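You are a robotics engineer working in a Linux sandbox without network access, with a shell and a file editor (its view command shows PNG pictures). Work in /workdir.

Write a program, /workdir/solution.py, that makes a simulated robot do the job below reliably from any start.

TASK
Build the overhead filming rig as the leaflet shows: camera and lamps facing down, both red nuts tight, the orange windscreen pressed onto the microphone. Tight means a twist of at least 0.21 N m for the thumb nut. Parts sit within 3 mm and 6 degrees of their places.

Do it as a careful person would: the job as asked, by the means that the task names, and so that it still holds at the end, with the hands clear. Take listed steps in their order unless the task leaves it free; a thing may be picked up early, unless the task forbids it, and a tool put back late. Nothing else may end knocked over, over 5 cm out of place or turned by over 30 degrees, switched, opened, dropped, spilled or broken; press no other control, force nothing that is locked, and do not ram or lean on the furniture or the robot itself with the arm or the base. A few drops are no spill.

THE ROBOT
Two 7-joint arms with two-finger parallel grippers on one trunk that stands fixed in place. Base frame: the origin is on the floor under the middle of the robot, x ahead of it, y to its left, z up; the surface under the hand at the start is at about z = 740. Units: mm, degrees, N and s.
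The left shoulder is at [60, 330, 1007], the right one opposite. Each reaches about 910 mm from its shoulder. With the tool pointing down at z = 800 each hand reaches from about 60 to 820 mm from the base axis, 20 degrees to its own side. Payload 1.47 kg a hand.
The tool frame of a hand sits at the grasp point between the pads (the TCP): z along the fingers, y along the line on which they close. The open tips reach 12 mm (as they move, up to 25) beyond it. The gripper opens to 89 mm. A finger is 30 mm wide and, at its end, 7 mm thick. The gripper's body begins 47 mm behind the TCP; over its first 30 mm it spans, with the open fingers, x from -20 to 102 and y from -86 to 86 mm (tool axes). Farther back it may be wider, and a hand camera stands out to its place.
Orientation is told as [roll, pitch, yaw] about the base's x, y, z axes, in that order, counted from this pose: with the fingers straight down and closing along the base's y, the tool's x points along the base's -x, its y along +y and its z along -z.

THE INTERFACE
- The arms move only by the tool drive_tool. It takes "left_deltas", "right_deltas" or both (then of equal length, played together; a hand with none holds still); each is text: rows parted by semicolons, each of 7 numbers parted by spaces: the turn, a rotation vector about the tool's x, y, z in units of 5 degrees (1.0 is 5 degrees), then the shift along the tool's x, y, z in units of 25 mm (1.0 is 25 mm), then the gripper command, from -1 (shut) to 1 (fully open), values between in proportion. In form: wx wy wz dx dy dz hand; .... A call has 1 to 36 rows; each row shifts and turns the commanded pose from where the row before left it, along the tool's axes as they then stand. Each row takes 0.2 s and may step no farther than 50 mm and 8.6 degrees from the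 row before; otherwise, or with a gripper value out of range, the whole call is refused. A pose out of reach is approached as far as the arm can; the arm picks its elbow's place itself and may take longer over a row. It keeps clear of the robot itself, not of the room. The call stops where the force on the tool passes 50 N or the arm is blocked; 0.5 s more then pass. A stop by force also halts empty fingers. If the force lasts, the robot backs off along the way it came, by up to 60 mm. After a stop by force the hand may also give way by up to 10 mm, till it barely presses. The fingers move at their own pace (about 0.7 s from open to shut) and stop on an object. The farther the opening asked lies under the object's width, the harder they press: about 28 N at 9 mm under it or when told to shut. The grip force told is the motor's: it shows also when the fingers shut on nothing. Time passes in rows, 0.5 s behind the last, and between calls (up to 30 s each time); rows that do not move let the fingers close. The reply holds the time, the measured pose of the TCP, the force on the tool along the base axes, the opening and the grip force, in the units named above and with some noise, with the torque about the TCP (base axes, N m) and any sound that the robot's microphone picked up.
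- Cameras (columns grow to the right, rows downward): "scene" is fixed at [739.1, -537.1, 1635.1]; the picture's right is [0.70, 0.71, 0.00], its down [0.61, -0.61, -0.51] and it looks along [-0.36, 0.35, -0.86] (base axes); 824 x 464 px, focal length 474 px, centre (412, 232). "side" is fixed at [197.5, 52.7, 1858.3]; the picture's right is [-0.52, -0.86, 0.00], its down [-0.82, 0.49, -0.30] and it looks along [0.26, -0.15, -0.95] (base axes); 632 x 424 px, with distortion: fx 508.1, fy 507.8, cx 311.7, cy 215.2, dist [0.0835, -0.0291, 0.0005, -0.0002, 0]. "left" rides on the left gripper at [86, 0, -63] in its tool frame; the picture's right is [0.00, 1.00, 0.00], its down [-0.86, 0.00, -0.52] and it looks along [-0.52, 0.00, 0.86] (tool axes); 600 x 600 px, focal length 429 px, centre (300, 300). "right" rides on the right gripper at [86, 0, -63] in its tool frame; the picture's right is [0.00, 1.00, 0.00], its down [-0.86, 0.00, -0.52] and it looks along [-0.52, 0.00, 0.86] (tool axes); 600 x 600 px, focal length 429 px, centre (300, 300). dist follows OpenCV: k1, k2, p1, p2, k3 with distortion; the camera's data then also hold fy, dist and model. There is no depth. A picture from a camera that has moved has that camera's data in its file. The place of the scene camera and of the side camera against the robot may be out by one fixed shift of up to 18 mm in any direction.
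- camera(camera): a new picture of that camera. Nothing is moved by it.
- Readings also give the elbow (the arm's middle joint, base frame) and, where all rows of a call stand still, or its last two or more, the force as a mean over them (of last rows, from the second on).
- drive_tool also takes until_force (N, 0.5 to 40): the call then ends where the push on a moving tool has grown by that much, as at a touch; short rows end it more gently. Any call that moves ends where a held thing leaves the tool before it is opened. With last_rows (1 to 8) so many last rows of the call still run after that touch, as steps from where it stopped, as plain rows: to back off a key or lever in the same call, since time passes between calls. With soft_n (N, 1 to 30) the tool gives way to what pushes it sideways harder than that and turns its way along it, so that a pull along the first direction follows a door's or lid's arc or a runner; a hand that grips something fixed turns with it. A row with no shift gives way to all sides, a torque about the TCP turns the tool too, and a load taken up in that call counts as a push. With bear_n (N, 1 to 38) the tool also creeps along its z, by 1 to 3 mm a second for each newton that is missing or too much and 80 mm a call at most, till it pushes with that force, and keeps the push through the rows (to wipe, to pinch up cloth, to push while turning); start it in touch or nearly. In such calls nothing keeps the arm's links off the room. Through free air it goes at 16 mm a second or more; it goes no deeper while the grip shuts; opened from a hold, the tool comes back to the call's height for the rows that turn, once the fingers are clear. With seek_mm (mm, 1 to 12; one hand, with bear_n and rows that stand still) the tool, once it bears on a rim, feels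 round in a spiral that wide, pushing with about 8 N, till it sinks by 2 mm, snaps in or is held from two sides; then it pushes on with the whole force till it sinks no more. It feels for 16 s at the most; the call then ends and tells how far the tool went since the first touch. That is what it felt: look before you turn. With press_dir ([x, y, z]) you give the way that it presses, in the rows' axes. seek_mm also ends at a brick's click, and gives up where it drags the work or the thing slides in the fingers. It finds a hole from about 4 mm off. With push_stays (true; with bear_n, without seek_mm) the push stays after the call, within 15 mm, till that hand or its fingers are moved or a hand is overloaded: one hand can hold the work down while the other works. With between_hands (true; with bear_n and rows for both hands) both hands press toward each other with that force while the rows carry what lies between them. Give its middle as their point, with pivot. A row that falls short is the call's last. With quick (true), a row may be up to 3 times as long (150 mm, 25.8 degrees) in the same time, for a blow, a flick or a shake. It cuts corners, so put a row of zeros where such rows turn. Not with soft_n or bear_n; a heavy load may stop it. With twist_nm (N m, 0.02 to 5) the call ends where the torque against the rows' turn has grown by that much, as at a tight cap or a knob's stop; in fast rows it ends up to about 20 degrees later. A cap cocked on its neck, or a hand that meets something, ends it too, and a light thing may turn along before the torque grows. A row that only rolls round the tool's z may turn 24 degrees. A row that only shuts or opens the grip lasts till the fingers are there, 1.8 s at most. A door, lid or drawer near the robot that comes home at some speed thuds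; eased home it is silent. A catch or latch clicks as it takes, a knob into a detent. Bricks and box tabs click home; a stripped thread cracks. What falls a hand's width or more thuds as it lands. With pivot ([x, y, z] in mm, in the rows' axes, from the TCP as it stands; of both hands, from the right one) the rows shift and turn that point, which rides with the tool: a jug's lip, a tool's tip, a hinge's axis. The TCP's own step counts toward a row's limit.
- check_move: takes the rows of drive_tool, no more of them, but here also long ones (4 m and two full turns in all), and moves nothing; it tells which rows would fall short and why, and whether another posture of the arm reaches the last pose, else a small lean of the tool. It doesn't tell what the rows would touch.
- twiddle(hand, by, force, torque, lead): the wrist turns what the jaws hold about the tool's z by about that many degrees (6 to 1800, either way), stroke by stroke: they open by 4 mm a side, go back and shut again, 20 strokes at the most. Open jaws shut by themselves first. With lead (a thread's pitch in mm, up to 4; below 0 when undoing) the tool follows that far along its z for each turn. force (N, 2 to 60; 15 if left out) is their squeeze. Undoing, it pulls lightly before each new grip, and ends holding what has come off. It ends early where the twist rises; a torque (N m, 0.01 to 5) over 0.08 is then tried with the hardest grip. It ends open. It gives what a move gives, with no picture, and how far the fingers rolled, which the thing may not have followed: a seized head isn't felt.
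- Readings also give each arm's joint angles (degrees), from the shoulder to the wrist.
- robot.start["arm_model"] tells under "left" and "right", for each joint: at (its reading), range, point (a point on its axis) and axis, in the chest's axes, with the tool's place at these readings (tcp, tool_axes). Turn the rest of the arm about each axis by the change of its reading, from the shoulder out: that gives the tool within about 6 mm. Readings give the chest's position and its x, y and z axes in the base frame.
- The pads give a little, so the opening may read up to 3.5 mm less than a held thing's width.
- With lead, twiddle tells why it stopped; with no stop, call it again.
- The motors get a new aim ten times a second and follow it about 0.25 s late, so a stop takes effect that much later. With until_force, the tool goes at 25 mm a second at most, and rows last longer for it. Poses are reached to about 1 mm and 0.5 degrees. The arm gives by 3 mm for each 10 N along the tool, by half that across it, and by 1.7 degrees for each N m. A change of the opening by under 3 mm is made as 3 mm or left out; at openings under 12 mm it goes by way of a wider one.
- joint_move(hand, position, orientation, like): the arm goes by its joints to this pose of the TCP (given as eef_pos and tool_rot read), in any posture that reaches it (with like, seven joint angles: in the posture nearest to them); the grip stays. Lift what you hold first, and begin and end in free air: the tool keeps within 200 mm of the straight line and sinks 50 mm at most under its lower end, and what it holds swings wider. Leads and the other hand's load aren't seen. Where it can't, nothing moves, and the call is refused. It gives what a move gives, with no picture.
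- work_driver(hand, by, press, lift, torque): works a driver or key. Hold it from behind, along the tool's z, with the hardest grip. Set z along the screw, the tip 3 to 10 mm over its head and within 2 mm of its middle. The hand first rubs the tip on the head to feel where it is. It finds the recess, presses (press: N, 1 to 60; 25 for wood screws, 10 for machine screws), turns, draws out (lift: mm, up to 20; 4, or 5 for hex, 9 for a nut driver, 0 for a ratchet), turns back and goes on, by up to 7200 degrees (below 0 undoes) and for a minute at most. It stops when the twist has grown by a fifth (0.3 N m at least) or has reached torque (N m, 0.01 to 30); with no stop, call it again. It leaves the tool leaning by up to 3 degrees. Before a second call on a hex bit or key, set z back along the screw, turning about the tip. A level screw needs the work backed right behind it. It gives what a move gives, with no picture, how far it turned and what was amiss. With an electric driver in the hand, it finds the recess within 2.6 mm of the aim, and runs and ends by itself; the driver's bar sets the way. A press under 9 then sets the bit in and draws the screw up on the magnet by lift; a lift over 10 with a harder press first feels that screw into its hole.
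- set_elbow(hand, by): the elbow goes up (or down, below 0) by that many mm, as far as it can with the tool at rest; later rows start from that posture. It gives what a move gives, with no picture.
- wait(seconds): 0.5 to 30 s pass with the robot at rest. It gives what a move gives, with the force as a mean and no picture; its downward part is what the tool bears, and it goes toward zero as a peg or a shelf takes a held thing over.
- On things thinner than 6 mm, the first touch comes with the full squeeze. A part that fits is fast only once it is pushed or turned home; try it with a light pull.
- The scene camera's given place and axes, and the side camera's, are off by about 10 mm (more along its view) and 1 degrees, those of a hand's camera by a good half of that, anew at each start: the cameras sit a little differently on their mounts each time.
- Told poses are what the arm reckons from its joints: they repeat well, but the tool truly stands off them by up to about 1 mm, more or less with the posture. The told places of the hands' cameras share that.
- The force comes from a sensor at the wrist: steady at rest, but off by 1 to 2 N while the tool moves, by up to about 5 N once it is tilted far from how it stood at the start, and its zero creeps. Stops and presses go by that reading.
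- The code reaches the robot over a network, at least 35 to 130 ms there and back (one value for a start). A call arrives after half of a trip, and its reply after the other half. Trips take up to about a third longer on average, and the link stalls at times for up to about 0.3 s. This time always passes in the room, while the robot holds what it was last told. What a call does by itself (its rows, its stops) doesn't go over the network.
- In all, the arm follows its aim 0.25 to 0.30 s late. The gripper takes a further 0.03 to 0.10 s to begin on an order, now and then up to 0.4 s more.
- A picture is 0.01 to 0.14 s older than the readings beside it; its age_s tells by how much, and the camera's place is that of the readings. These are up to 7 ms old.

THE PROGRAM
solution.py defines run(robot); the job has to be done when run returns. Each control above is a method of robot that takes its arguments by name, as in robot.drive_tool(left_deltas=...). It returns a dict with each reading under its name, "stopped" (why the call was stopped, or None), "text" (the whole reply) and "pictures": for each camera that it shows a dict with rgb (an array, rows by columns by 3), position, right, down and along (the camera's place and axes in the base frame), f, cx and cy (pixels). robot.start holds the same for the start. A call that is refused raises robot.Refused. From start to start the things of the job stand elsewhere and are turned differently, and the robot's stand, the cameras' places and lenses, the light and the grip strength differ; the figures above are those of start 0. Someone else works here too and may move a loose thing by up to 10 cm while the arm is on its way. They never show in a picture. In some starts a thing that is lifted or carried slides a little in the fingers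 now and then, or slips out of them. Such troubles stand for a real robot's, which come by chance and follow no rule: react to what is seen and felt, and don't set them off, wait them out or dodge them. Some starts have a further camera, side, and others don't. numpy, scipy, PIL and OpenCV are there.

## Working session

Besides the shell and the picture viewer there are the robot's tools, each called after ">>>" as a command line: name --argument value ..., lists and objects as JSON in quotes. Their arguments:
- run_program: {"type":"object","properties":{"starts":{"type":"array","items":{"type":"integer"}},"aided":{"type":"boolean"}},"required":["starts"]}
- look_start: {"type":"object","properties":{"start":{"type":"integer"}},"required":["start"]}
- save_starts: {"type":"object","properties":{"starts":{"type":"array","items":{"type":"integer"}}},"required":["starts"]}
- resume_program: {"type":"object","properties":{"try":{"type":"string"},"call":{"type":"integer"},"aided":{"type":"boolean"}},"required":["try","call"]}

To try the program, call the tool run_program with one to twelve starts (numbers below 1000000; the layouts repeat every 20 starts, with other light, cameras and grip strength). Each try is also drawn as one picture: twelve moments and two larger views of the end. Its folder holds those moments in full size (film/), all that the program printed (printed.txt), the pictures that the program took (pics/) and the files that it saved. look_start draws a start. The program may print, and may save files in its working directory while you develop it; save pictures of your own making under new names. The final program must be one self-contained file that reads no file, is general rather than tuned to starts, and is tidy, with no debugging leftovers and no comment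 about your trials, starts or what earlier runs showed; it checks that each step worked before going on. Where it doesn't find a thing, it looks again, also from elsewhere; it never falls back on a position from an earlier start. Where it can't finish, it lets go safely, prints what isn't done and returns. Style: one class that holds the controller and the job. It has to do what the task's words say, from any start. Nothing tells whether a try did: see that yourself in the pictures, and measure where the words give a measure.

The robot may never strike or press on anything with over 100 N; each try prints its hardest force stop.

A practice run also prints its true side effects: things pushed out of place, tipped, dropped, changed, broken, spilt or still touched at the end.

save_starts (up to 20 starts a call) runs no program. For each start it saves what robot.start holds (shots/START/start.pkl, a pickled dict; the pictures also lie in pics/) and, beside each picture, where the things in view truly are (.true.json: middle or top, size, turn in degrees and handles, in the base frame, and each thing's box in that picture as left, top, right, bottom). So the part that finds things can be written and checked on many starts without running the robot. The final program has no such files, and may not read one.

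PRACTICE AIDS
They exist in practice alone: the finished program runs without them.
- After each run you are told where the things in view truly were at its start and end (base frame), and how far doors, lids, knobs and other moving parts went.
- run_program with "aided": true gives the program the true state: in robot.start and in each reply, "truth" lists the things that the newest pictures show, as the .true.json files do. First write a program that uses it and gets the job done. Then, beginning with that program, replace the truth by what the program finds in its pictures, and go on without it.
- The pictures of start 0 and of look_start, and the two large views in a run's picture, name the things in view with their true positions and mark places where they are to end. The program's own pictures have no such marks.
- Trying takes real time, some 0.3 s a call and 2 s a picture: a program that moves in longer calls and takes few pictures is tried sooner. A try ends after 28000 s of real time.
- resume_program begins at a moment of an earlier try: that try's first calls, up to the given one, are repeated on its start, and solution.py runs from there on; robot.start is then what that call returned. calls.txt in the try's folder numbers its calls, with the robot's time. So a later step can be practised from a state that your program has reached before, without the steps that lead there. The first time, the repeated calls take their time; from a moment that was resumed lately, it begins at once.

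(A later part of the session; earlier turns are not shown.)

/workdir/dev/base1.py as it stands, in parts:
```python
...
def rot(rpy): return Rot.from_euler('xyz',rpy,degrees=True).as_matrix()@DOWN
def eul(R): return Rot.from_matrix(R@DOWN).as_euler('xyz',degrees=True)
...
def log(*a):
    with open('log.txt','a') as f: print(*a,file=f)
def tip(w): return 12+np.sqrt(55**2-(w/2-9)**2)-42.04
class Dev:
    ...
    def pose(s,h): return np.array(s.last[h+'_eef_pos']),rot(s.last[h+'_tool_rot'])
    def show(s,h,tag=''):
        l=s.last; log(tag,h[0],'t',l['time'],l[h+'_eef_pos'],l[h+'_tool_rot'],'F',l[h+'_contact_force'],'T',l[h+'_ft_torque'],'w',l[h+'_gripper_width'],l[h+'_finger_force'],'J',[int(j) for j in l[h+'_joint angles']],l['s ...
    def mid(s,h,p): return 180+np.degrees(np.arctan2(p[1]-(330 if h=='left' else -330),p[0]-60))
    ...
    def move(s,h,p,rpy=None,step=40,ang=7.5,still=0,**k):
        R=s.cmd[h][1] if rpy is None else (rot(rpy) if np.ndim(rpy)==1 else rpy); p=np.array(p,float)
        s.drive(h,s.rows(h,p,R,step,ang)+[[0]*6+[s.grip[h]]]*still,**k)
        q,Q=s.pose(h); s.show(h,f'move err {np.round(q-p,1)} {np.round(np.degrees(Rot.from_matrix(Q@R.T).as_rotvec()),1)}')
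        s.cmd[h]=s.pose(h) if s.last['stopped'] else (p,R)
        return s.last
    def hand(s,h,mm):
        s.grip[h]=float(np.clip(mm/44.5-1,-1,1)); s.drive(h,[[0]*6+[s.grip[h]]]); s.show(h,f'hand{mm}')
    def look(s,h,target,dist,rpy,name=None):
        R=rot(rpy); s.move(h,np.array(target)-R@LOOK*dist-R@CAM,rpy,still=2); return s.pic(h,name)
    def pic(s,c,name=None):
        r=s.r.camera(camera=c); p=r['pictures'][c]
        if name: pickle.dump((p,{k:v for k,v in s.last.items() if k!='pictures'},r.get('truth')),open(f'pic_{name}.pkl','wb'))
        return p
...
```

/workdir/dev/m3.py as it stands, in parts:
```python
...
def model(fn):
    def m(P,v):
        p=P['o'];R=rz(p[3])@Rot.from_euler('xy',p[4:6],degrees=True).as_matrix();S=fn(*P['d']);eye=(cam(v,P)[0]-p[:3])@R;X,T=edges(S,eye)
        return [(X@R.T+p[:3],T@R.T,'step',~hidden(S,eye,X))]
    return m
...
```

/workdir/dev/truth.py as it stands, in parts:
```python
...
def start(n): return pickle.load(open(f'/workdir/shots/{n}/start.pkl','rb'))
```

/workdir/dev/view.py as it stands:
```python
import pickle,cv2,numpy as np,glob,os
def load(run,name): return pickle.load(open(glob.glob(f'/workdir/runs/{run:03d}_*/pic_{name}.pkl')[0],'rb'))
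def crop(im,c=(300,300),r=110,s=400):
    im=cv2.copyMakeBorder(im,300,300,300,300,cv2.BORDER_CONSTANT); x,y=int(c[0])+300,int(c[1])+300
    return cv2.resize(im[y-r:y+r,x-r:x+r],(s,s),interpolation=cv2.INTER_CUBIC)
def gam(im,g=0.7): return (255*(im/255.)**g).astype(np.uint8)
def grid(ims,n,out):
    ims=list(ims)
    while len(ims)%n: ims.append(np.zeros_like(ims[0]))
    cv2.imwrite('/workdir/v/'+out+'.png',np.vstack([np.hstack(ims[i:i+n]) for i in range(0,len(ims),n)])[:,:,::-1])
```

View /workdir/v/a.png

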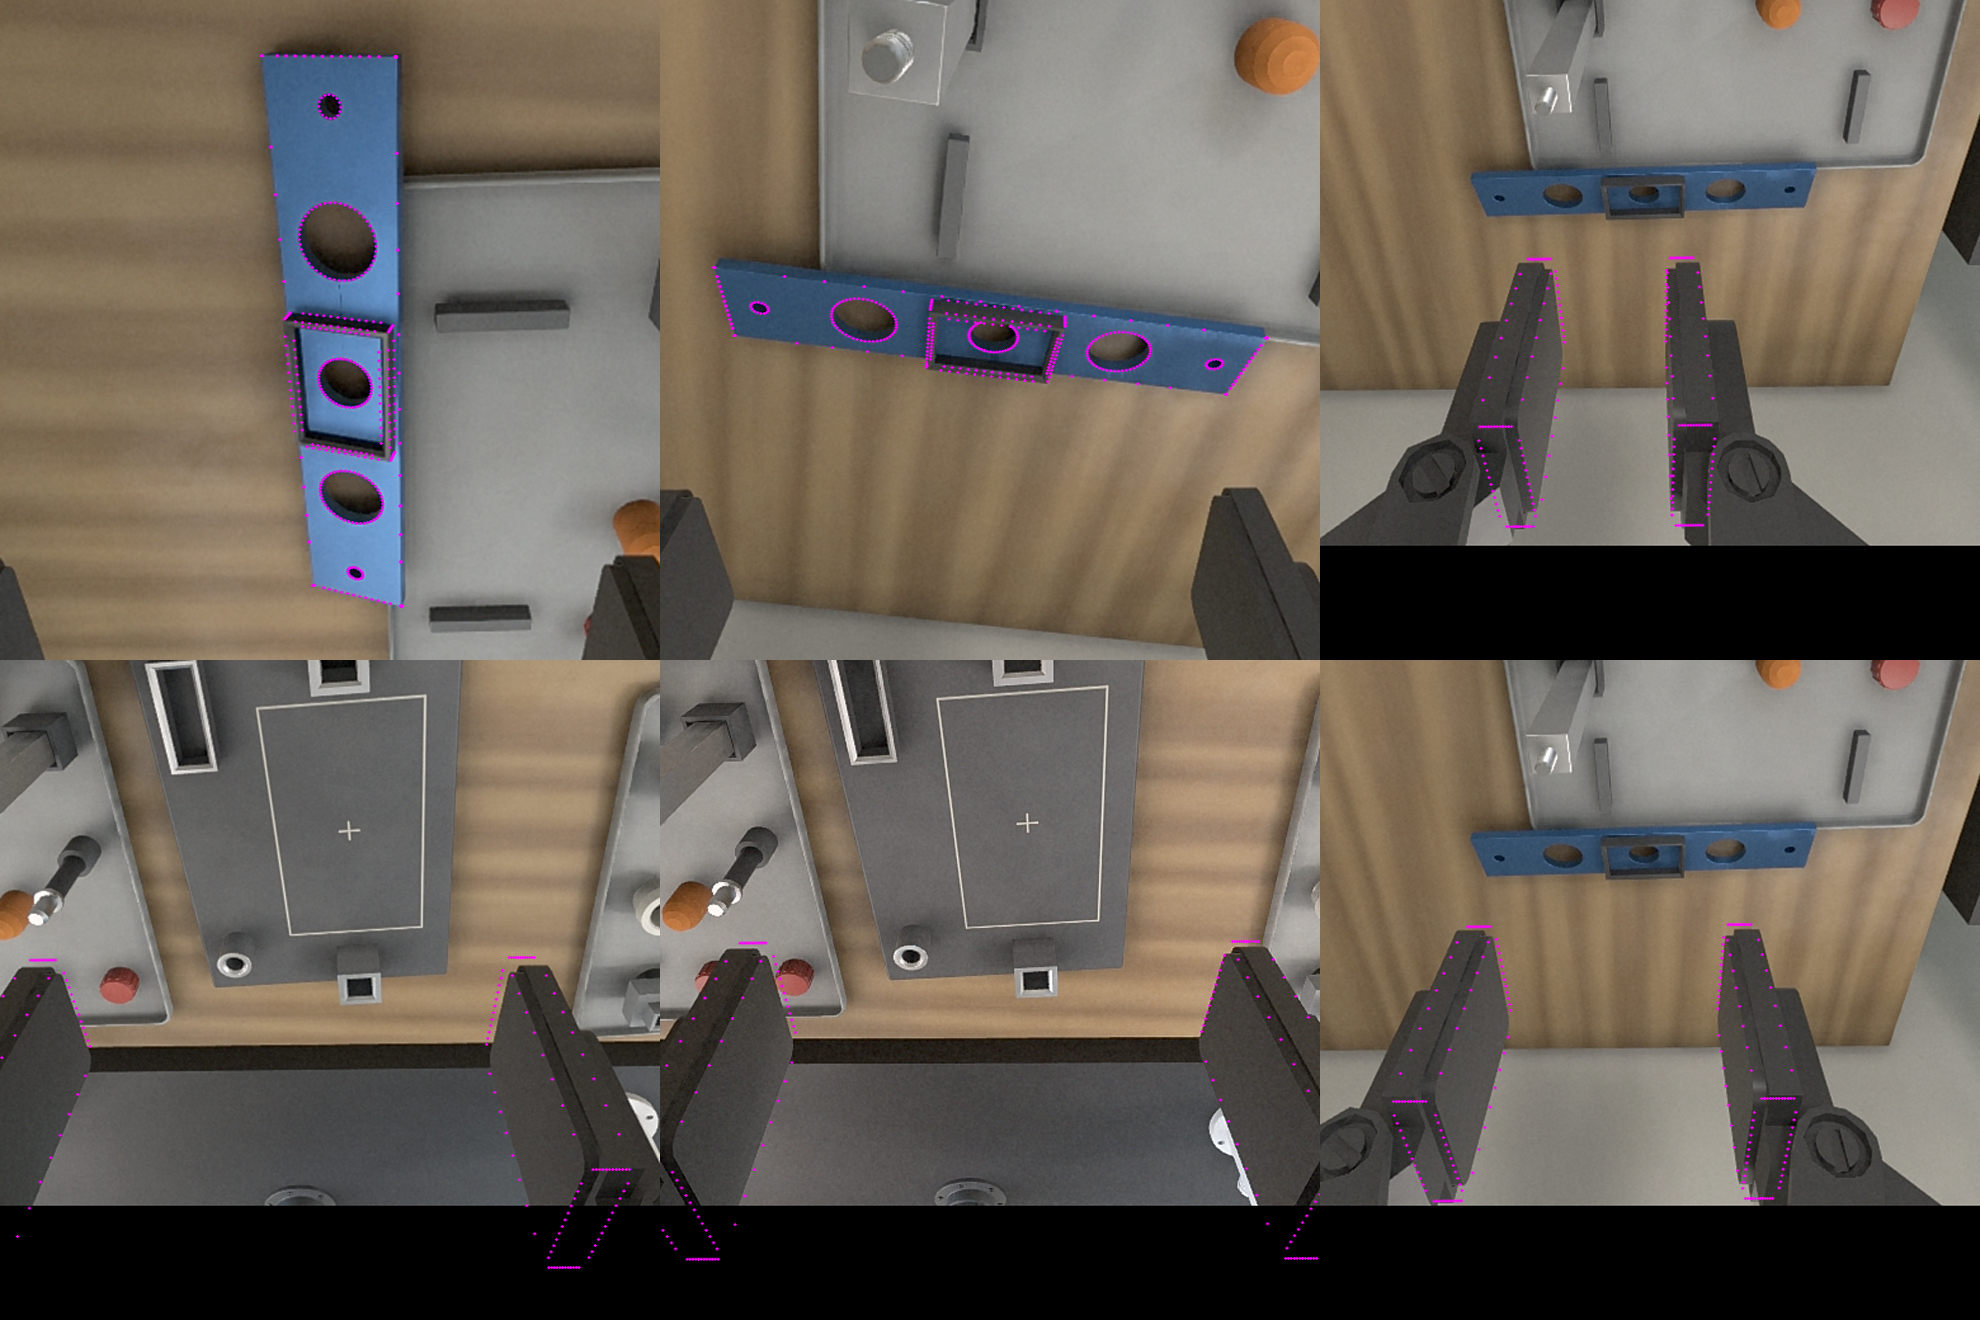

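```bash
cd /workdir; cat > dev/kin1.py <<'E'
def rodr(a,t):
    K=np.array([[0,-a[2],a[1]],[a[2],0,-a[0]],[-a[1],a[0],0]]); return np.eye(3)+np.sin(t)*K+(1-np.cos(t))*K@K
class Kin(Dev):
    def chain(s,h,q):
        m=s.model[h]; R=np.eye(3); t=np.array([0,0,1007.]); P=[];A=[]
        for p,a,dq in zip(np.array(m['point']),np.array(m['axis']),np.radians(q-np.array(m['at']))):
            P.append(R@p+t);A.append(R@a);Rj=rodr(a/np.linalg.norm(a),dq);t=t+R@(p-Rj@p);R=R@Rj
        return np.array(P),np.array(A),R@m['tcp']+t,R@np.array(m['tool_axes']).T
    def ik(s,h,p,R):
        sg=1 if h=='left' else -1; az=s.mid(h,p)-180; yaw=(eul(R)[2]-az)%360-180
        q=np.array([-sg*az,10,0,100,0,70,sg*yaw]); free=[0,1,3,4,5,6]
        for it in range(40):
            P,A,c,C=s.chain(h,q); e=np.r_[p-c,200*Rot.from_matrix(R@C.T).as_rotvec()]
            if np.abs(e).max()<.05: return q
            J=np.c_[np.cross(A,c-P),200*A].T[:,free]; d=np.linalg.solve(J.T@J+np.eye(6)*20,J.T@e); q[free]+=np.degrees(d)*min(1,.4/np.abs(d).max())
        log('ik fail',q,e); return q
    def jump(s,h,p,rpy):
        p=np.array(p,float);R=rot(rpy);q=s.ik(h,p,R)
        s.last=s.r.joint_move(hand=h,position=p.tolist(),orientation=[float(x) for x in rpy],like=q.tolist())
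        s.show(h,f'jump {np.round(p,1)} like {np.round(q)}'); s.cmd[h]=(p,R)
    def to(s,h,p,rpy=None,**k):
        R=s.cmd[h][1]; s.cmd[h]=s.pose(h); return s.move(h,p,R if rpy is None else rpy,**k)
    def pick(s,h,xy,yaw,tipz,w,name,up=1060,tilt=0,roll=0,opening=16):
        z=tipz+tip(w); s.jump(h,[*xy,up],[roll,tilt,yaw]); s.hand(h,w+opening)
        s.to(h,[*xy,z+40],still=2); s.pic(h,name+'_pre'); s.to(h,[*xy,z],still=2,step=15); s.hand(h,0); s.pic(h,name+'_grip')
        s.to(h,[*xy,z+35],step=10); s.to(h,[*xy,up],still=1); s.pic(h,name+'_up')
    def put(s,h,xy,yaw,tipz,w,name,above,force=12,up=1060,release=True):
        z=tipz+tip(w); s.jump(h,[*xy,up],[0,0,yaw]); s.to(h,[*xy,z+above],still=2); s.to(h,[*xy,z+above],still=2); s.pic(h,name+'_hover')
        log('expected z',z); s.to(h,[*xy,z-6],step=3,until_force=force); s.pic(h,name+'_in')
        if release: s.hand(h,w+12); s.to(h,[*xy,z+50],still=1); s.pic(h,name+'_out'); s.to(h,[*xy,up])
E
cat dev/base1.py dev/kin1.py > solution.py; cat >> solution.py <<'E'
def run(robot):
    d=Kin(robot); d.model=robot.start['arm_model']; L,R='left','right'
    d.jump(R,[330,-400,1120],[0,0,180])
    def pl(h,x,y):
        a=np.radians(-176.04); return np.array([449.6,-27.94])+[x*np.cos(a)-y*np.sin(a),x*np.sin(a)+y*np.cos(a)]+([.6,.4] if h==L else [-.3,-.15])
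    d.pick(L,[431.8,143.9],90,744+64.5,12,'mic'); d.put(L,pl(L,100,-70),120,756+64.5,12,'mic',34)
    d.jump(L,[330,400,1120],[0,0,180])
    d.pick(R,[447.5,-441],184.6,744+22,20,'rec'); d.put(R,pl(R,-95,-70),183.96,756+22,20,'rec',26)
    d.jump(R,[330,-400,1120],[0,0,180])
    d.pick(L,[380.2,207.5],90,744+4,28,'wind'); d.put(L,pl(L,100,-70),120,756+63+4,28,'wind',27,force=25)
    d.pick(L,[521.2,146.1],181.4,744+127,20,'postA',up=1100); d.put(L,pl(L,-125,25),183.96,756+127,20,'postA',42,up=1100)
    d.pick(L,[520,210.8],181.4,744+127,20,'postB',up=1100); d.put(L,pl(L,125,25),93.96,756+127,20,'postB',42,up=1100)
    for i,(y,t) in enumerate([(180,31),(90,0),(230,0)]): d.look(L,[*pl(L,0,25),916],330,[0,t,y],f'studs{i}')
E
```

```text
(no output)
```

>>> run_program --starts '[0]'

```text
start 0: the program crashed; ended at 91 s after 74 calls; force stops 0; side effects: rig post1 is still touched; picture: runs/007_start0/film.png
truly, at the start (base frame, mm): filming plate middle [450.0, -28.0, 764.0], turned -176.0 degrees; camera bridge middle [477.0, 367.0, 757.0], turned 1.0 degrees; square post middle [520.0, 210.0, 833.0], turned -89.0 degrees; lamp diffuser middle [383.0, -296.0, 756.0], turned -85.0 degrees; puck lamp middle [488.0, -287.0, 764.0], turned -85.0 degrees; square post middle [521.0, 145.0, 833.0], turned -89.0 degrees; lamp diffuser middle [389.0, -371.0, 756.0], turned -85.0 degrees; puck lamp middle [494.0, -362.0, 764.0], turned -85.0 degrees; video camera middle [285.0, -324.0, 765.0], turned -85.0 degrees; camera battery middle [295.0, -439.0, 759.0], turned -85.0 degrees; sound recorder middle [449.0, -441.0, 770.0], turned 5.0 degrees; microphone middle [431.0, 143.0, 784.0], turned -89.0 degrees; thumb nut middle [294.0, 210.0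, 752.0], turned -89.0 degrees; thumb nut middle [296.0, 142.0, 752.0], turned -89.0 degrees; microphone windscreen middle [380.0, 207.0, 761.0], turned -89.0 degrees; camera tray middle [394.0, -370.0, 748.0], turned -85.0 degrees
truly, at the end (base frame, mm): filming plate middle [450.0, -28.0, 764.0], turned -176.0 degrees; camera bridge middle [477.0, 367.0, 757.0], turned 1.0 degrees; square post middle [520.0, 210.0, 833.0], turned -89.0 degrees; lamp diffuser middle [383.0, -296.0, 756.0], turned -85.0 degrees; puck lamp middle [488.0, -287.0, 764.0], turned -85.0 degrees; square post middle [521.0, 145.0, 1037.0], turned -89.0 degrees; lamp diffuser middle [389.0, -371.0, 756.0], turned -85.0 degrees; puck lamp middle [494.0, -362.0, 764.0], turned -85.0 degrees; video camera middle [285.0, -324.0, 765.0], turned -85.0 degrees; camera battery middle [295.0, -439.0, 759.0], turned -85.0 degrees; sound recorder middle [540.0, 49.0, 782.0], turned 4.0 degrees; microphone middle [345.0, 35.0, 796.0], turned -53.0 degrees; thumb nut middle [294.0, 210.0, 752.0], turned -89.0 degrees; thumb nut middle [296.0, 142.0, 752.0], turned -89.0 degrees; microphone windscreen middle [345.0, 35.0, 837.0], turned -58.0 degrees; frame tray middle [409.0, 228.0, 754.0], turned -89.0 degrees
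Traceback (most recent call last):
  File "solution.py", line 88, in run
    d.pick(L,[521.2,146.1],181.4,744+127,20,'postA',up=1100); d.put(L,pl(L,-125,25),183.96,756+127,20,'postA',42,up=1100)
                                                              ~~~~~^^^^^^^^^^^^^^^^^^^^^^^^^^^^^^^^^^^^^^^^^^^^^^^^^^^^^^
  File "solution.py", line 75, in put
    z=tipz+tip(w); s.jump(h,[*xy,up],[0,0,yaw]); s.to(h,[*xy,z+above],still=2); s.to(h,[*xy,z+above],still=2); s.pic(h,name+'_hover')
                   ~~~~~~^^^^^^^^^^^^^^^^^^^^^^
  File "solution.py", line 66, in jump
    s.last=s.r.joint_move(hand=h,position=p.tolist(),orientation=[float(x) for x in rpy],like=q.tolist())
           ~~~~~~~~~~~~~~^^^^^^^^^^^^^^^^^^^^^^^^^^^^^^^^^^^^^^^^^^^^^^^^^^^^^^^^^^^^^^^^^^^^^^^^^^^^^^^^
Refused: it found no way there; nothing moved
```

```bash
cd /workdir; sed -e 's/ T \[[^]]*\]//; s/move err/m/' runs/007_start0/log.txt | grep -v '^m .*F \[-\?0\.., -\?0\.., -\?0\..\] w [0-9.]* 0\.' | cut -c1-250 | sed -n '1,14p;22,50p'
```

```text
jump [ 330. -400. 1120.] like [-15. -37.   0. 124.   0.  93. -15.] r t 4.1 [330.0, -399.8, 1120.2] [0.1, 0.0, -179.8] F [-0.1, -0.1, -0.1] w 88.8 0.0 J [-13, -37, 0, 124, 0, 92, -14] 
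jump [ 431.8  143.9 1060. ] like [ 27. -12.   0. 115.   0.  78. -63.] l t 6.4 [431.4, 144.5, 1060.0] [0.1, 0.0, 90.2] F [-0.1, -0.1, 0.4] w 88.8 0.0 J [24, -12, 1, 114, 0, 77, -63] 
hand28 l t 7.8 [431.7, 144.4, 1060.1] [0.1, 0.0, 90.2] F [0.0, 0.0, -0.1] w 27.5 0.0 J [24, -12, 1, 114, 0, 77, -63] 
hand0 l t 12.4 [432.0, 143.7, 833.5] [-0.2, -0.2, 90.2] F [-0.1, -0.1, 0.1] w 12.0 28.6 J [24, 2, 2, 138, 0, 38, -62] 
m [ 0.3  0.4 -0.1] [-0.2 -0.1  0.2] l t 13.8 [432.1, 144.3, 868.3] [-0.1, 0.2, 90.2] F [0.1, -0.1, -0.6] w 12.0 27.6 J [23, -2, 2, 137, 0, 45, -63] 
m [ 0.5 -0.5  0.1] [ 0.   0.2 -0.3] l t 15.6 [432.3, 143.4, 1060.1] [0.2, 0.0, 89.7] F [0.0, -0.1, -0.3] w 12.0 27.9 J [23, -12, 2, 114, 0, 77, -64] 
jump [ 345.6   35.4 1060. ] like [ 46. -13.   0. 116.   0.  78. -14.] l t 17.5 [344.8, 35.1, 1060.3] [-0.2, -0.2, 119.8] F [0.3, 0.1, -0.4] w 12.0 28.1 J [47, -13, 0, 115, 0, 77, -14] 
m [ 0.4 -0.3 -0.6] [-0.4 -0.   0.2] l t 19.4 [346.0, 35.1, 878.8] [0.2, 0.4, 120.2] F [-0.1, -0.1, -0.2] w 12.0 28.4 J [45, -4, 0, 137, 0, 46, -14] 
m [ 0.5 -0.3  0.2] [ 0.3 -0.1  0.2] l t 20.6 [346.1, 35.1, 879.6] [-0.2, -0.2, 120.2] F [-0.1, -0.3, -0.3] w 12.0 27.8 J [45, -4, 0, 136, 0, 47, -13] 
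expected z 845.3781208709839
m [ 1.1 -0.7 15.4] [ 0.   0.4 -0.3] l t 23.7 [346.7, 34.7, 854.8] [0.3, -0.2, 119.7] F [-0.1, 0.1, -0.4] w 12.0 28.3 J [45, -1, 0, 138, 0, 43, -14] stopped in row 12 (left hand): the force on the tool changed by as much as was asked; the commanded po
hand24 l t 24.8 [346.1, 35.3, 855.0] [0.3, -0.2, 119.7] F [-0.1, -0.1, 0.0] w 23.5 0.0 J [45, -1, 0, 138, 0, 43, -14] 
jump [ 330.  400. 1120.] like [-15. -37.   0. 124.   0.  93. -15.] l t 29.7 [329.8, 400.5, 1120.4] [0.0, 0.2, 179.9] F [0.0, -0.1, -0.1] w 23.5 0.0 J [-13, -37, 0, 124, 0, 92, -14] 
jump [ 447.5 -441.  1060. ] like [-16. -15.   0. 117.   0.  78. -21.] r t 31.1 [447.8, -441.5, 1059.9] [-0.1, -0.1, -175.4] F [0.2, -0.1, -0.5] w 88.8 0.1 J [-12, -14, -3, 116, 0, 77, -19] 
expected z 802.9509083394701
m [-0.1  0.1  6. ] [ 0.   0.  -0.1] r t 49.6 [539.1, 48.4, 803.0] [0.0, 0.0, -176.1] F [-0.3, -0.9, 0.8] w 20.0 27.8 J [37, 37, 1, 91, -1, 50, 35] stopped in row 11 (right hand): the force on the tool changed by as much as was asked; the commanded po
hand32 r t 50.6 [539.0, 48.7, 803.0] [0.0, 0.0, -175.6] F [0.0, -0.1, 0.3] w 32.0 0.0 J [37, 37, 1, 91, -1, 50, 34] 
jump [ 330. -400. 1120.] like [-15. -37.   0. 124.   0.  93. -15.] r t 55.9 [329.5, -400.5, 1119.9] [-0.1, 0.0, 179.9] F [0.1, 0.2, 0.0] w 32.0 0.0 J [-13, -37, 0, 124, 0, 92, -14] 
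jump [ 380.2  207.5 1060. ] like [ 21. -27.   0. 127.   0.  80. -69.] l t 57.8 [380.6, 207.2, 1060.0] [0.1, 0.1, 89.8] F [0.2, 0.0, -0.2] w 23.5 0.1 J [21, -26, 0, 126, 0, 79, -69] 
hand44 l t 58.8 [380.2, 206.9, 1059.9] [0.1, 0.1, 89.8] F [0.3, -0.1, -0.1] w 43.5 0.1 J [21, -26, 0, 126, 0, 79, -69] 
hand0 l t 63.8 [380.0, 207.5, 772.3] [0.0, -0.1, 89.8] F [0.1, 0.0, 0.1] w 28.0 27.5 J [20, 0, 0, 155, 0, 24, -69] 
m [0.4 0.1 0.3] [ 0.1 -0.  -0.1] l t 65.4 [380.6, 207.6, 808.0] [0.0, -0.1, 89.9] F [0.0, -0.1, -0.5] w 28.0 27.7 J [20, -6, 0, 154, 0, 32, -69] 
m [0.3 0.4 0.6] [-0.1  0.2  0.3] l t 67.6 [380.5, 207.9, 1060.6] [0.2, 0.1, 90.3] F [0.2, -0.3, 0.0] w 28.0 28.4 J [20, -26, 0, 126, 0, 79, -68] 
jump [ 345.6   35.4 1060. ] like [ 46. -13.   0. 116.   0.  78. -14.] l t 69.5 [346.1, 35.0, 1059.8] [0.1, 0.3, 120.0] F [0.0, -0.2, 0.0] w 28.0 27.4 J [47, -13, -1, 115, 0, 77, -14] 
m [-1.5  1.7  0.1] [ 0.3 -0.2 -0. ] l t 71.5 [344.1, 37.1, 874.8] [-0.3, -0.2, 120.0] F [0.2, -0.1, -0.2] w 28.0 27.6 J [45, -4, 0, 137, 0, 46, -13] 
m [ 0.6 -0.1  0.5] [-0.1  0.2 -0. ] l t 72.7 [346.2, 35.3, 875.2] [0.2, 0.0, 120.0] F [0.0, -0.1, -0.3] w 28.0 28.1 J [45, -3, 0, 137, 0, 46, -14] 
expected z 847.7322557505166
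m [ 2.3 -1.7  6.1] [-0.3 -0.1 -0. ] l t 75.7 [347.9, 33.7, 847.8] [0.1, 0.3, 120.0] F [-1.0, 1.8, 12.7] w 28.0 27.6 J [45, 0, 0, 138, 0, 41, -14] 
hand40 l t 77.7 [348.1, 33.8, 849.0] [0.1, 0.3, 120.0] F [0.0, 0.1, -0.1] w 40.0 0.0 J [45, 0, 0, 138, 0, 41, -14] 
jump [ 521.2  146.1 1100. ] like [22.  4.  0. 90.  0. 86. 23.] l t 82.2 [521.5, 147.3, 1099.7] [0.0, -0.1, -178.5] F [0.3, -0.2, 0.0] w 40.0 0.1 J [29, 4, -8, 90, 0, 85, 22] 
hand36 l t 83.2 [520.8, 146.1, 1100.3] [-0.1, -0.1, -178.6] F [-0.3, -0.1, 0.0] w 36.0 0.2 J [29, 4, -8, 90, 0, 85, 22] 
hand0 l t 87.8 [521.4, 146.1, 896.2] [-0.3, 0.2, -178.6] F [0.1, 0.0, 0.3] w 20.0 27.7 J [28, 9, -6, 117, 1, 52, 22] 
m [-0.3  0.9  0.1] [-0.1  0.2  0. ] l t 89.3 [520.9, 147.0, 931.1] [0.1, -0.2, -178.6] F [0.1, -0.4, -0.9] w 20.0 27.7 J [28, 7, -6, 114, 1, 58, 22] 
m [-0.1  0.3  0.3] [-0.2 -0.  -0. ] l t 91.2 [521.1, 146.4, 1100.3] [0.2, 0.0, -178.6] F [0.3, -0.1, -0.6] w 20.0 28.2 J [27, 4, -6, 90, 0, 85, 22] 
ik fail [3.58990186e+01 5.94631091e+01 0.00000000e+00 2.86596153e+00
 6.84945268e-03 1.17126992e+02 3.98515024e+01] [ 5.20544050e+00 -3.76654513e+00  4.07816236e+00  1.28874374e-01
  1.78116615e-01  3.43383241e-04]
```

```bash
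cd /workdir; cat dev/base1.py dev/kin1.py > solution.py; cat >> solution.py <<'E'
def run(robot):
    d=Kin(robot); d.model=robot.start['arm_model']; L,R='left','right'
    d.show=lambda *a:None
    def err():
        q,Q=d.pose(L);p,C=d.cmd[L]; return ' '.join(f'{x:4.1f}' for x in q-p)+' /'+' '.join(f'{x:4.1f}' for x in np.degrees(Rot.from_matrix(Q@C.T).as_rotvec()))
    def watch(tag,n=2):
        o=[err()]
        for i in range(n): d.last=robot.wait(seconds=0.6); o.append(err())
        log(f'{tag:10s}',' | '.join(o))
    d.jump(R,[330,-400,1120],[0,0,180])
    for xy,yaw in (([345.6,35.4],120),([560,-60],170)):
        d.jump(L,[*xy,1040],[0,0,yaw]); watch('jump')
        d.move(L,[*xy,875]); watch('down')
        d.move(L,[*xy,1040]); watch('up')
        d.move(L,[*xy,875],still=2); watch('down+2')
        for i in range(4): d.move(L,d.cmd[L][0]+[.5,0,0]); watch('x+.5',1)
        for i in range(2): d.move(L,d.cmd[L][0]+[0,-1,0]); watch('y-1',1)
        for i in range(4): d.move(L,d.cmd[L][0]+[0,0,-5],step=2); watch('z-5',1)
        for i in range(2): d.move(L,d.cmd[L][0]+[0,0,-10],step=3,until_force=10); watch('z-10uf',1)
        d.move(L,[*xy,1040]); watch('up')
E
```

```text
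(no output)
```

>>> run_program --starts '[0]'

```text
start 0: the program ran to its end; ended at 101 s after 79 calls; force stops 0; side effects: none; picture: runs/008_start0/film.png
truly, at the start (base frame, mm): filming plate middle [450.0, -28.0, 764.0], turned -176.0 degrees; camera bridge middle [477.0, 367.0, 757.0], turned 1.0 degrees; square post middle [520.0, 210.0, 833.0], turned -89.0 degrees; lamp diffuser middle [383.0, -296.0, 756.0], turned -85.0 degrees; puck lamp middle [488.0, -287.0, 764.0], turned -85.0 degrees; square post middle [521.0, 145.0, 833.0], turned -89.0 degrees; lamp diffuser middle [389.0, -371.0, 756.0], turned -85.0 degrees; puck lamp middle [494.0, -362.0, 764.0], turned -85.0 degrees; video camera middle [285.0, -324.0, 765.0], turned -85.0 degrees; camera battery middle [295.0, -439.0, 759.0], turned -85.0 degrees; sound recorder middle [449.0, -441.0, 770.0], turned 5.0 degrees; microphone middle [431.0, 143.0, 784.0], turned -89.0 degrees; thumb nut middle [294.0, 210.0, 752.0], turned -89.0 degrees; thumb nut middle [296.0, 142.0, 752.0], turned -89.0 degrees; microphone windscreen middle [380.0, 207.0, 761.0], turned -89.0 degrees; camera tray middle [394.0, -370.0, 748.0], turned -85.0 degrees
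truly, at the end (base frame, mm): filming plate middle [450.0, -28.0, 764.0], turned -176.0 degrees; camera bridge middle [477.0, 367.0, 757.0], turned 1.0 degrees; square post middle [520.0, 210.0, 833.0], turned -89.0 degrees; lamp diffuser middle [383.0, -296.0, 756.0], turned -85.0 degrees; puck lamp middle [488.0, -287.0, 764.0], turned -85.0 degrees; square post middle [521.0, 145.0, 833.0], turned -89.0 degrees; lamp diffuser middle [389.0, -371.0, 756.0], turned -85.0 degrees; puck lamp middle [494.0, -362.0, 764.0], turned -85.0 degrees; video camera middle [285.0, -324.0, 765.0], turned -85.0 degrees; camera battery middle [295.0, -439.0, 759.0], turned -85.0 degrees; sound recorder middle [449.0, -441.0, 770.0], turned 5.0 degrees; microphone middle [431.0, 143.0, 784.0], turned -89.0 degrees; thumb nut middle [294.0, 210.0, 752.0], turned -89.0 degrees; thumb nut middle [296.0, 142.0, 752.0], turned -89.0 degrees; microphone windscreen middle [380.0, 207.0, 761.0], turned -89.0 degrees; camera tray middle [394.0, -370.0, 748.0], turned -85.0 degrees
```

```bash
cd /workdir; cat runs/008_start0/log.txt
```

```text
jump       -0.3  0.2 -0.1 /-0.1  0.0 -0.0 | -0.5  0.3 -0.2 /-0.1  0.0 -0.1 | -0.5  0.3 -0.2 /-0.1  0.0 -0.1
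down       -0.4  0.3 -0.6 /-0.0  0.1 -0.1 | -0.1  0.2 -0.3 /-0.1  0.0 -0.1 | -0.1  0.2 -0.4 /-0.1  0.0 -0.1
up         -0.4  0.4  0.0 /-0.2 -0.0 -0.1 | -0.3  0.1 -0.2 /-0.1  0.0 -0.1 | -0.3  0.1 -0.2 /-0.1  0.0 -0.1
down+2     -0.4  0.2  0.1 /-0.1  0.0 -0.1 | -0.3  0.2  0.3 /-0.1  0.0 -0.1 | -0.3  0.2  0.3 /-0.1  0.0 -0.1
x+.5       -0.8  0.2  0.3 /-0.1  0.0 -0.1 | -0.8  0.2  0.3 /-0.1  0.0 -0.1
x+.5        0.4  0.1  0.2 /-0.1  0.0 -0.1 |  0.3  0.1  0.2 /-0.1  0.0 -0.1
x+.5       -0.2  0.1  0.2 /-0.1  0.0 -0.1 | -0.2  0.1  0.2 /-0.1  0.0 -0.1
x+.5       -0.7  0.1  0.2 /-0.1  0.0 -0.1 | -0.7  0.1  0.2 /-0.1  0.0 -0.1
y-1         0.2  0.3  0.2 /-0.1  0.0 -0.1 |  0.1  0.3  0.2 /-0.1  0.0 -0.1
y-1         0.0 -0.1  0.2 /-0.1  0.0 -0.1 |  0.0  0.0  0.2 /-0.1  0.0 -0.1
z-5        -0.5  0.4 -0.3 /-0.1  0.0 -0.1 | -0.4  0.4 -0.2 /-0.1  0.0 -0.1
z-5        -0.6  0.4 -0.1 /-0.1  0.0 -0.1 | -0.5  0.3  0.3 /-0.1  0.0 -0.1
z-5         0.0  0.1 -0.4 /-0.1  0.0 -0.1 |  0.0  0.0 -0.1 /-0.1  0.0 -0.1
z-5         0.0 -0.2 -0.7 /-0.1  0.0 -0.1 |  0.1 -0.3 -0.5 /-0.1  0.0 -0.1
z-10uf     -0.1  0.0 -0.7 /-0.1  0.0 -0.1 |  0.0 -0.1 -0.5 /-0.1  0.0 -0.1
z-10uf     -0.7  0.5 -0.8 /-0.1  0.0 -0.1 | -0.6  0.3 -0.4 /-0.1  0.0 -0.1
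up          0.0  0.5 -0.1 /-0.2 -0.0 -0.1 |  0.0  0.6 -0.3 /-0.1  0.0 -0.1 |  0.0  0.6 -0.3 /-0.1  0.0 -0.1
jump        0.3  0.6 -0.4 /-0.0 -0.1  0.1 |  0.0  0.5 -0.2 /-0.1 -0.2 -0.0 |  0.1  0.5 -0.3 /-0.1 -0.1 -0.0
down        0.4 -0.6  0.7 /-0.1 -0.2 -0.0 |  0.3 -0.5  0.5 /-0.1 -0.1 -0.0 |  0.3 -0.5  0.5 /-0.1 -0.2 -0.0
up         -0.4  0.2  0.0 /-0.0 -0.1  0.0 |  0.0  0.3  0.7 /-0.1 -0.1 -0.0 |  0.0  0.3  0.8 /-0.1 -0.1 -0.0
down+2      0.1 -0.2  1.0 /-0.0 -0.1  0.0 |  0.2 -0.3  1.4 /-0.1 -0.2 -0.0 |  0.2 -0.3  1.3 /-0.1 -0.1 -0.0
x+.5       -0.6 -0.2  0.4 /-0.0 -0.1  0.0 | -0.5 -0.3  0.5 /-0.1 -0.1 -0.0
x+.5       -0.2  0.4  0.5 /-0.1 -0.2 -0.0 | -0.3  0.4  0.4 /-0.1 -0.1 -0.0
x+.5       -0.7  0.4  0.4 /-0.1 -0.1 -0.0 | -0.8  0.4  0.4 /-0.1 -0.1 -0.0
x+.5       -0.3 -0.7  0.2 /-0.1 -0.2 -0.0 | -0.3 -0.5  0.2 /-0.1 -0.2 -0.0
y-1        -0.3  0.4  0.1 /-0.1 -0.2 -0.0 |  0.2  0.0  0.4 /-0.1 -0.2 -0.0
y-1        -0.8  0.3  0.4 /-0.1 -0.2 -0.0 | -0.7  0.4  0.4 /-0.1 -0.2 -0.0
z-5        -0.4  0.3  0.0 /-0.0 -0.1  0.0 | -0.3  0.2  0.3 /-0.1 -0.2 -0.0
z-5        -0.3  0.1 -0.6 /-0.0 -0.1  0.0 | -0.3  0.1 -0.3 /-0.1 -0.2 -0.0
z-5         0.1 -0.2 -1.0 /-0.0 -0.1  0.0 |  0.2 -0.3 -0.7 /-0.1 -0.2 -0.0
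z-5        -0.2  0.0 -0.7 /-0.1 -0.1 -0.0 | -0.2  0.0 -0.5 /-0.1 -0.2 -0.0
z-10uf     -0.1 -0.1 -0.3 /-0.0 -0.1  0.0 | -0.1 -0.2 -0.2 /-0.1 -0.2 -0.0
z-10uf      0.0 -0.3 -0.6 /-0.0 -0.1  0.0 |  0.0 -0.3 -0.3 /-0.1 -0.2 -0.0
up         -0.9  0.5  0.0 /-0.1 -0.2 -0.0 | -0.8  0.6 -0.5 /-0.1 -0.1 -0.0 | -0.8  0.6 -0.4 /-0.1 -0.2 -0.0
```

```bash
cd /workdir; sed -i 's/R=s.cmd\[h\]\[1\]; s.cmd\[h\]=s.pose(h); return s.move(h,p,R if rpy is None else rpy,\*\*k)/return s.move(h,p,rpy,**k)/; s/s.to(h,\[\*xy,z+above\],still=2); s.to(h,\[\*xy,z+above\],still=2);/s.to(h,[*xy,z+above],still=2);/; s/step=3,until_force=force)/step=3,until_force=force,soft_n=3)/' dev/kin1.py
cat > dev/exp_head.py <<'E'
L,R='left','right'
def pl(h,x,y):
    a=np.radians(-176.04); return np.array([449.6,-27.94])+[x*np.cos(a)-y*np.sin(a),x*np.sin(a)+y*np.cos(a)]+([.6,.4] if h==L else [-.3,-.15])
E
cat dev/base1.py dev/kin1.py dev/exp_head.py > solution.py; cat >> solution.py <<'E'
def run(robot):
    d=Kin(robot); d.model=robot.start['arm_model']
    d.jump(R,[330,-400,1120],[0,0,180])
    d.pick(L,[431.8,143.9],90,744+64.5,12,'mic'); d.put(L,pl(L,100,-70),120,756+64.5,12,'mic',34)
    d.jump(L,[330,400,1120],[0,0,180])
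    d.pick(R,[447.5,-441],184.6,744+22,20,'rec'); d.put(R,pl(R,-95,-70),183.96,756+22,20,'rec',26)
    d.jump(R,[330,-400,1120],[0,0,180])
    d.pick(L,[380.2,207.5],90,744+4,28,'wind'); d.put(L,pl(L,100,-70),120,756+63+4,28,'wind',27,force=25)
    d.pick(L,[521.2,146.1],181.4,744+127,20,'postA',up=1030); d.put(L,pl(L,-125,25),183.96,756+127,20,'postA',42,up=1020)
    d.pick(L,[520,210.8],181.4,744+127,20,'postB',up=1030); d.put(L,pl(L,125,25),93.96,756+127,20,'postB',42,up=1030)
    for i,(y,t) in enumerate([(180,31),(90,0),(230,0)]): d.look(L,[*pl(L,0,25),916],280,[0,t,y],f'studs{i}')
    d.move(L,[400,150,1080],[0,0,180])
    d.jump(L,[476.7,367.5,1000],[0,0,181.3])
    Rb=Rot.from_euler('xyz',[-18.58,0,1.31],degrees=True).as_matrix(); c=np.array([476.7,367.5,756.6]); G=Rb@rot([0,0,180])
    d.hand(L,60); d.move(L,c+Rb[:,2]*(tip(49)+40),G,still=2); d.pic(L,'bridge_pre'); d.move(L,c+Rb[:,2]*(tip(49)+1.5),G,step=8,until_force=8); d.hand(L,0); d.pic(L,'bridge_grip')
    d.move(L,d.cmd[L][0]+[0,0,40],step=10); d.move(L,[476.7,367.5,1020],[0,0,181.3],still=2); d.pic(L,'bridge_up')
    d.jump(L,[*pl(L,0,25),1020],[0,0,183.96]); d.move(L,[*pl(L,0,25),916+8+1.5+tip(49)+26],still=2); d.pic(L,'bridge_hover'); d.pic('scene','scene')
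E
```

```text
(no output)
```

>>> run_program --starts '[0]'

```text
start 0: the program ran to its end; ended at 153 s after 119 calls; force stops 0; side effects: none; picture: runs/009_start0/film.png
truly, at the start (base frame, mm): filming plate middle [450.0, -28.0, 764.0], turned -176.0 degrees; camera bridge middle [477.0, 367.0, 757.0], turned 1.0 degrees; square post middle [520.0, 210.0, 833.0], turned -89.0 degrees; lamp diffuser middle [383.0, -296.0, 756.0], turned -85.0 degrees; puck lamp middle [488.0, -287.0, 764.0], turned -85.0 degrees; square post middle [521.0, 145.0, 833.0], turned -89.0 degrees; lamp diffuser middle [389.0, -371.0, 756.0], turned -85.0 degrees; puck lamp middle [494.0, -362.0, 764.0], turned -85.0 degrees; video camera middle [285.0, -324.0, 765.0], turned -85.0 degrees; camera battery middle [295.0, -439.0, 759.0], turned -85.0 degrees; sound recorder middle [449.0, -441.0, 770.0], turned 5.0 degrees; microphone middle [431.0, 143.0, 784.0], turned -89.0 degrees; thumb nut middle [294.0, 210.0, 752.0], turned -89.0 degrees; thumb nut middle [296.0, 142.0, 752.0], turned -89.0 degrees; microphone windscreen middle [380.0, 207.0, 761.0], turned -89.0 degrees; camera tray middle [394.0, -370.0, 748.0], turned -85.0 degrees
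truly, at the end (base frame, mm): filming plate middle [450.0, -28.0, 764.0], turned -176.0 degrees; camera bridge middle [410.0, 414.0, 748.0], turned 2.0 degrees; square post middle [327.0, -62.0, 845.0], turned -176.0 degrees; lamp diffuser middle [383.0, -296.0, 756.0], turned -85.0 degrees; puck lamp middle [488.0, -287.0, 764.0], turned -85.0 degrees; square post middle [577.0, -45.0, 845.0], turned -86.0 degrees; lamp diffuser middle [389.0, -371.0, 756.0], turned -85.0 degrees; puck lamp middle [494.0, -362.0, 764.0], turned -85.0 degrees; video camera middle [285.0, -324.0, 765.0], turned -85.0 degrees; camera battery middle [295.0, -439.0, 759.0], turned -85.0 degrees; sound recorder middle [540.0, 49.0, 782.0], turned 4.0 degrees; microphone middle [346.0, 35.0, 796.0], turned -58.0 degrees; thumb nut middle [294.0, 210.0, 752.0], turned -89.0 degrees; thumb nut middle [296.0, 142.0, 752.0], turned -89.0 degrees; microphone windscreen middle [345.0, 35.0, 837.0], turned -59.0 degrees; frame tray middle [409.0, 228.0, 754.0], turned -89.0 degrees
```

```bash
cd /workdir; grep -A2 -h 'expected\|hand0' runs/009_start0/log.txt | grep -v 'jump\|--' | sed -e 's/ T \[[^]]*\]//; s/move err/m/; s/J \[[^]]*\]//; s/; the commanded.*one//; s/the force on the tool changed by as much as was asked/UF/' | grep -A1 'expected\|hand0' | grep -v '^--' | cut -c1-190; python3 - <<'E'
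import sys; sys.path.insert(0,'dev')
from view import *
grid([gam(cv2.resize(load(9,n)[0]['rgb'],(400,400),interpolation=cv2.INTER_AREA)) for n in('mic_hover','rec_hover','wind_hover','wind_out','postA_hover','postB_hover','studs1','bridge_grip','bridge_up','bridge_hover')],5,'a')
E
```

```text
hand0 l t 12.5 [431.5, 144.2, 834.0] [-0.1, -0.1, 90.1] F [0.0, -0.1, 0.2] w 12.0 28.0  
m [0.1 0.2 0.3] [ 0.1 -0.1  0.1] l t 14.0 [431.9, 144.1, 868.7] [-0.1, -0.1, 90.1] F [0.2, 0.0, -0.3] w 12.0 27.6  
expected z 845.3781208709839
m [ 1.  -1.3  6.5] [-0.1 -0.2 -0.2] l t 23.2 [346.6, 34.1, 845.9] [-0.1, 0.2, 119.8] F [-0.2, 0.5, 1.1] w 12.0 27.3  stopped in row 14 (left hand): UF; the commanded pose now lies on the row
hand0 r t 37.0 [447.4, -441.0, 790.8] [-0.2, 0.1, -175.2] F [-0.1, 0.1, 0.3] w 20.0 27.9  
m [-0.4  0.  -0.3] [0.2 0.  0.2] r t 38.5 [447.1, -441.0, 825.7] [-0.2, 0.0, -175.2] F [-0.4, -0.3, -0.7] w 20.0 27.8  
expected z 802.9509083394701
m [ 0.3 -0.2 10.5] [ 0.   0.  -0.2] r t 48.9 [539.5, 48.1, 807.5] [0.0, 0.0, -176.2] F [-1.3, -0.9, 1.4] w 20.0 28.3  stopped in row 11 (right hand): UF; the commanded pose now lies on the r
hand0 l t 63.1 [380.1, 207.8, 773.4] [-0.1, -0.1, 90.0] F [0.1, -0.2, 0.1] w 28.0 27.9  
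m [-0.4  0.1  0.6] [ 0.1 -0.1 -0. ] l t 64.6 [379.8, 207.6, 808.3] [-0.1, -0.1, 90.0] F [0.3, -0.1, -0.3] w 28.0 28.1  
expected z 847.7322557505166
m [ 1.9 -2.   7. ] [-0.6 -0.2 -0.2] l t 73.6 [347.5, 33.4, 848.7] [0.1, 0.6, 119.8] F [-1.6, 1.5, 13.5] w 28.0 27.5  
hand0 l t 86.7 [521.0, 146.5, 896.6] [0.1, 0.1, -178.8] F [0.3, -0.2, 0.4] w 20.0 28.3  
m [-0.7  0.4  0. ] [-0.1 -0.1 -0.2] l t 88.1 [520.5, 146.5, 931.0] [0.1, 0.1, -178.8] F [0.1, -0.2, -0.7] w 20.0 27.8  
expected z 907.9509083394701
m [0.6 0.  6.7] [-0.1  0.1 -0.1] l t 96.6 [577.2, -43.8, 908.7] [0.1, -0.1, -176.1] F [-1.1, 0.8, 7.6] w 20.0 28.4  
hand0 l t 107.9 [520.2, 210.6, 896.1] [-0.1, 0.0, -178.4] F [0.1, -0.2, 0.3] w 20.0 28.5  
m [-0.5  0.   0.5] [ 0.1 -0.1  0.2] l t 109.4 [519.5, 210.8, 931.5] [-0.1, 0.1, -178.4] F [0.2, -0.3, -1.0] w 20.0 28.0  
expected z 907.9509083394701
m [ 0.8 -1.4  5.9] [ 0.   0.  -0.2] l t 118.0 [328.0, -62.5, 907.9] [0.0, 0.0, 93.8] F [-1.1, 1.6, 10.3] w 20.0 27.5  
hand0 l t 145.9 [476.3, 375.7, 779.6] [18.5, -0.2, -178.8] F [0.0, -0.2, 0.1] w 0.0 21.4  
m [-0.6 -0.  -0.1] [ 0.1  0.2 -0.1] l t 147.3 [475.9, 375.2, 819.5] [18.5, -0.2, -178.8] F [0.1, -0.6, 0.1] w 0.0 21.6  
```

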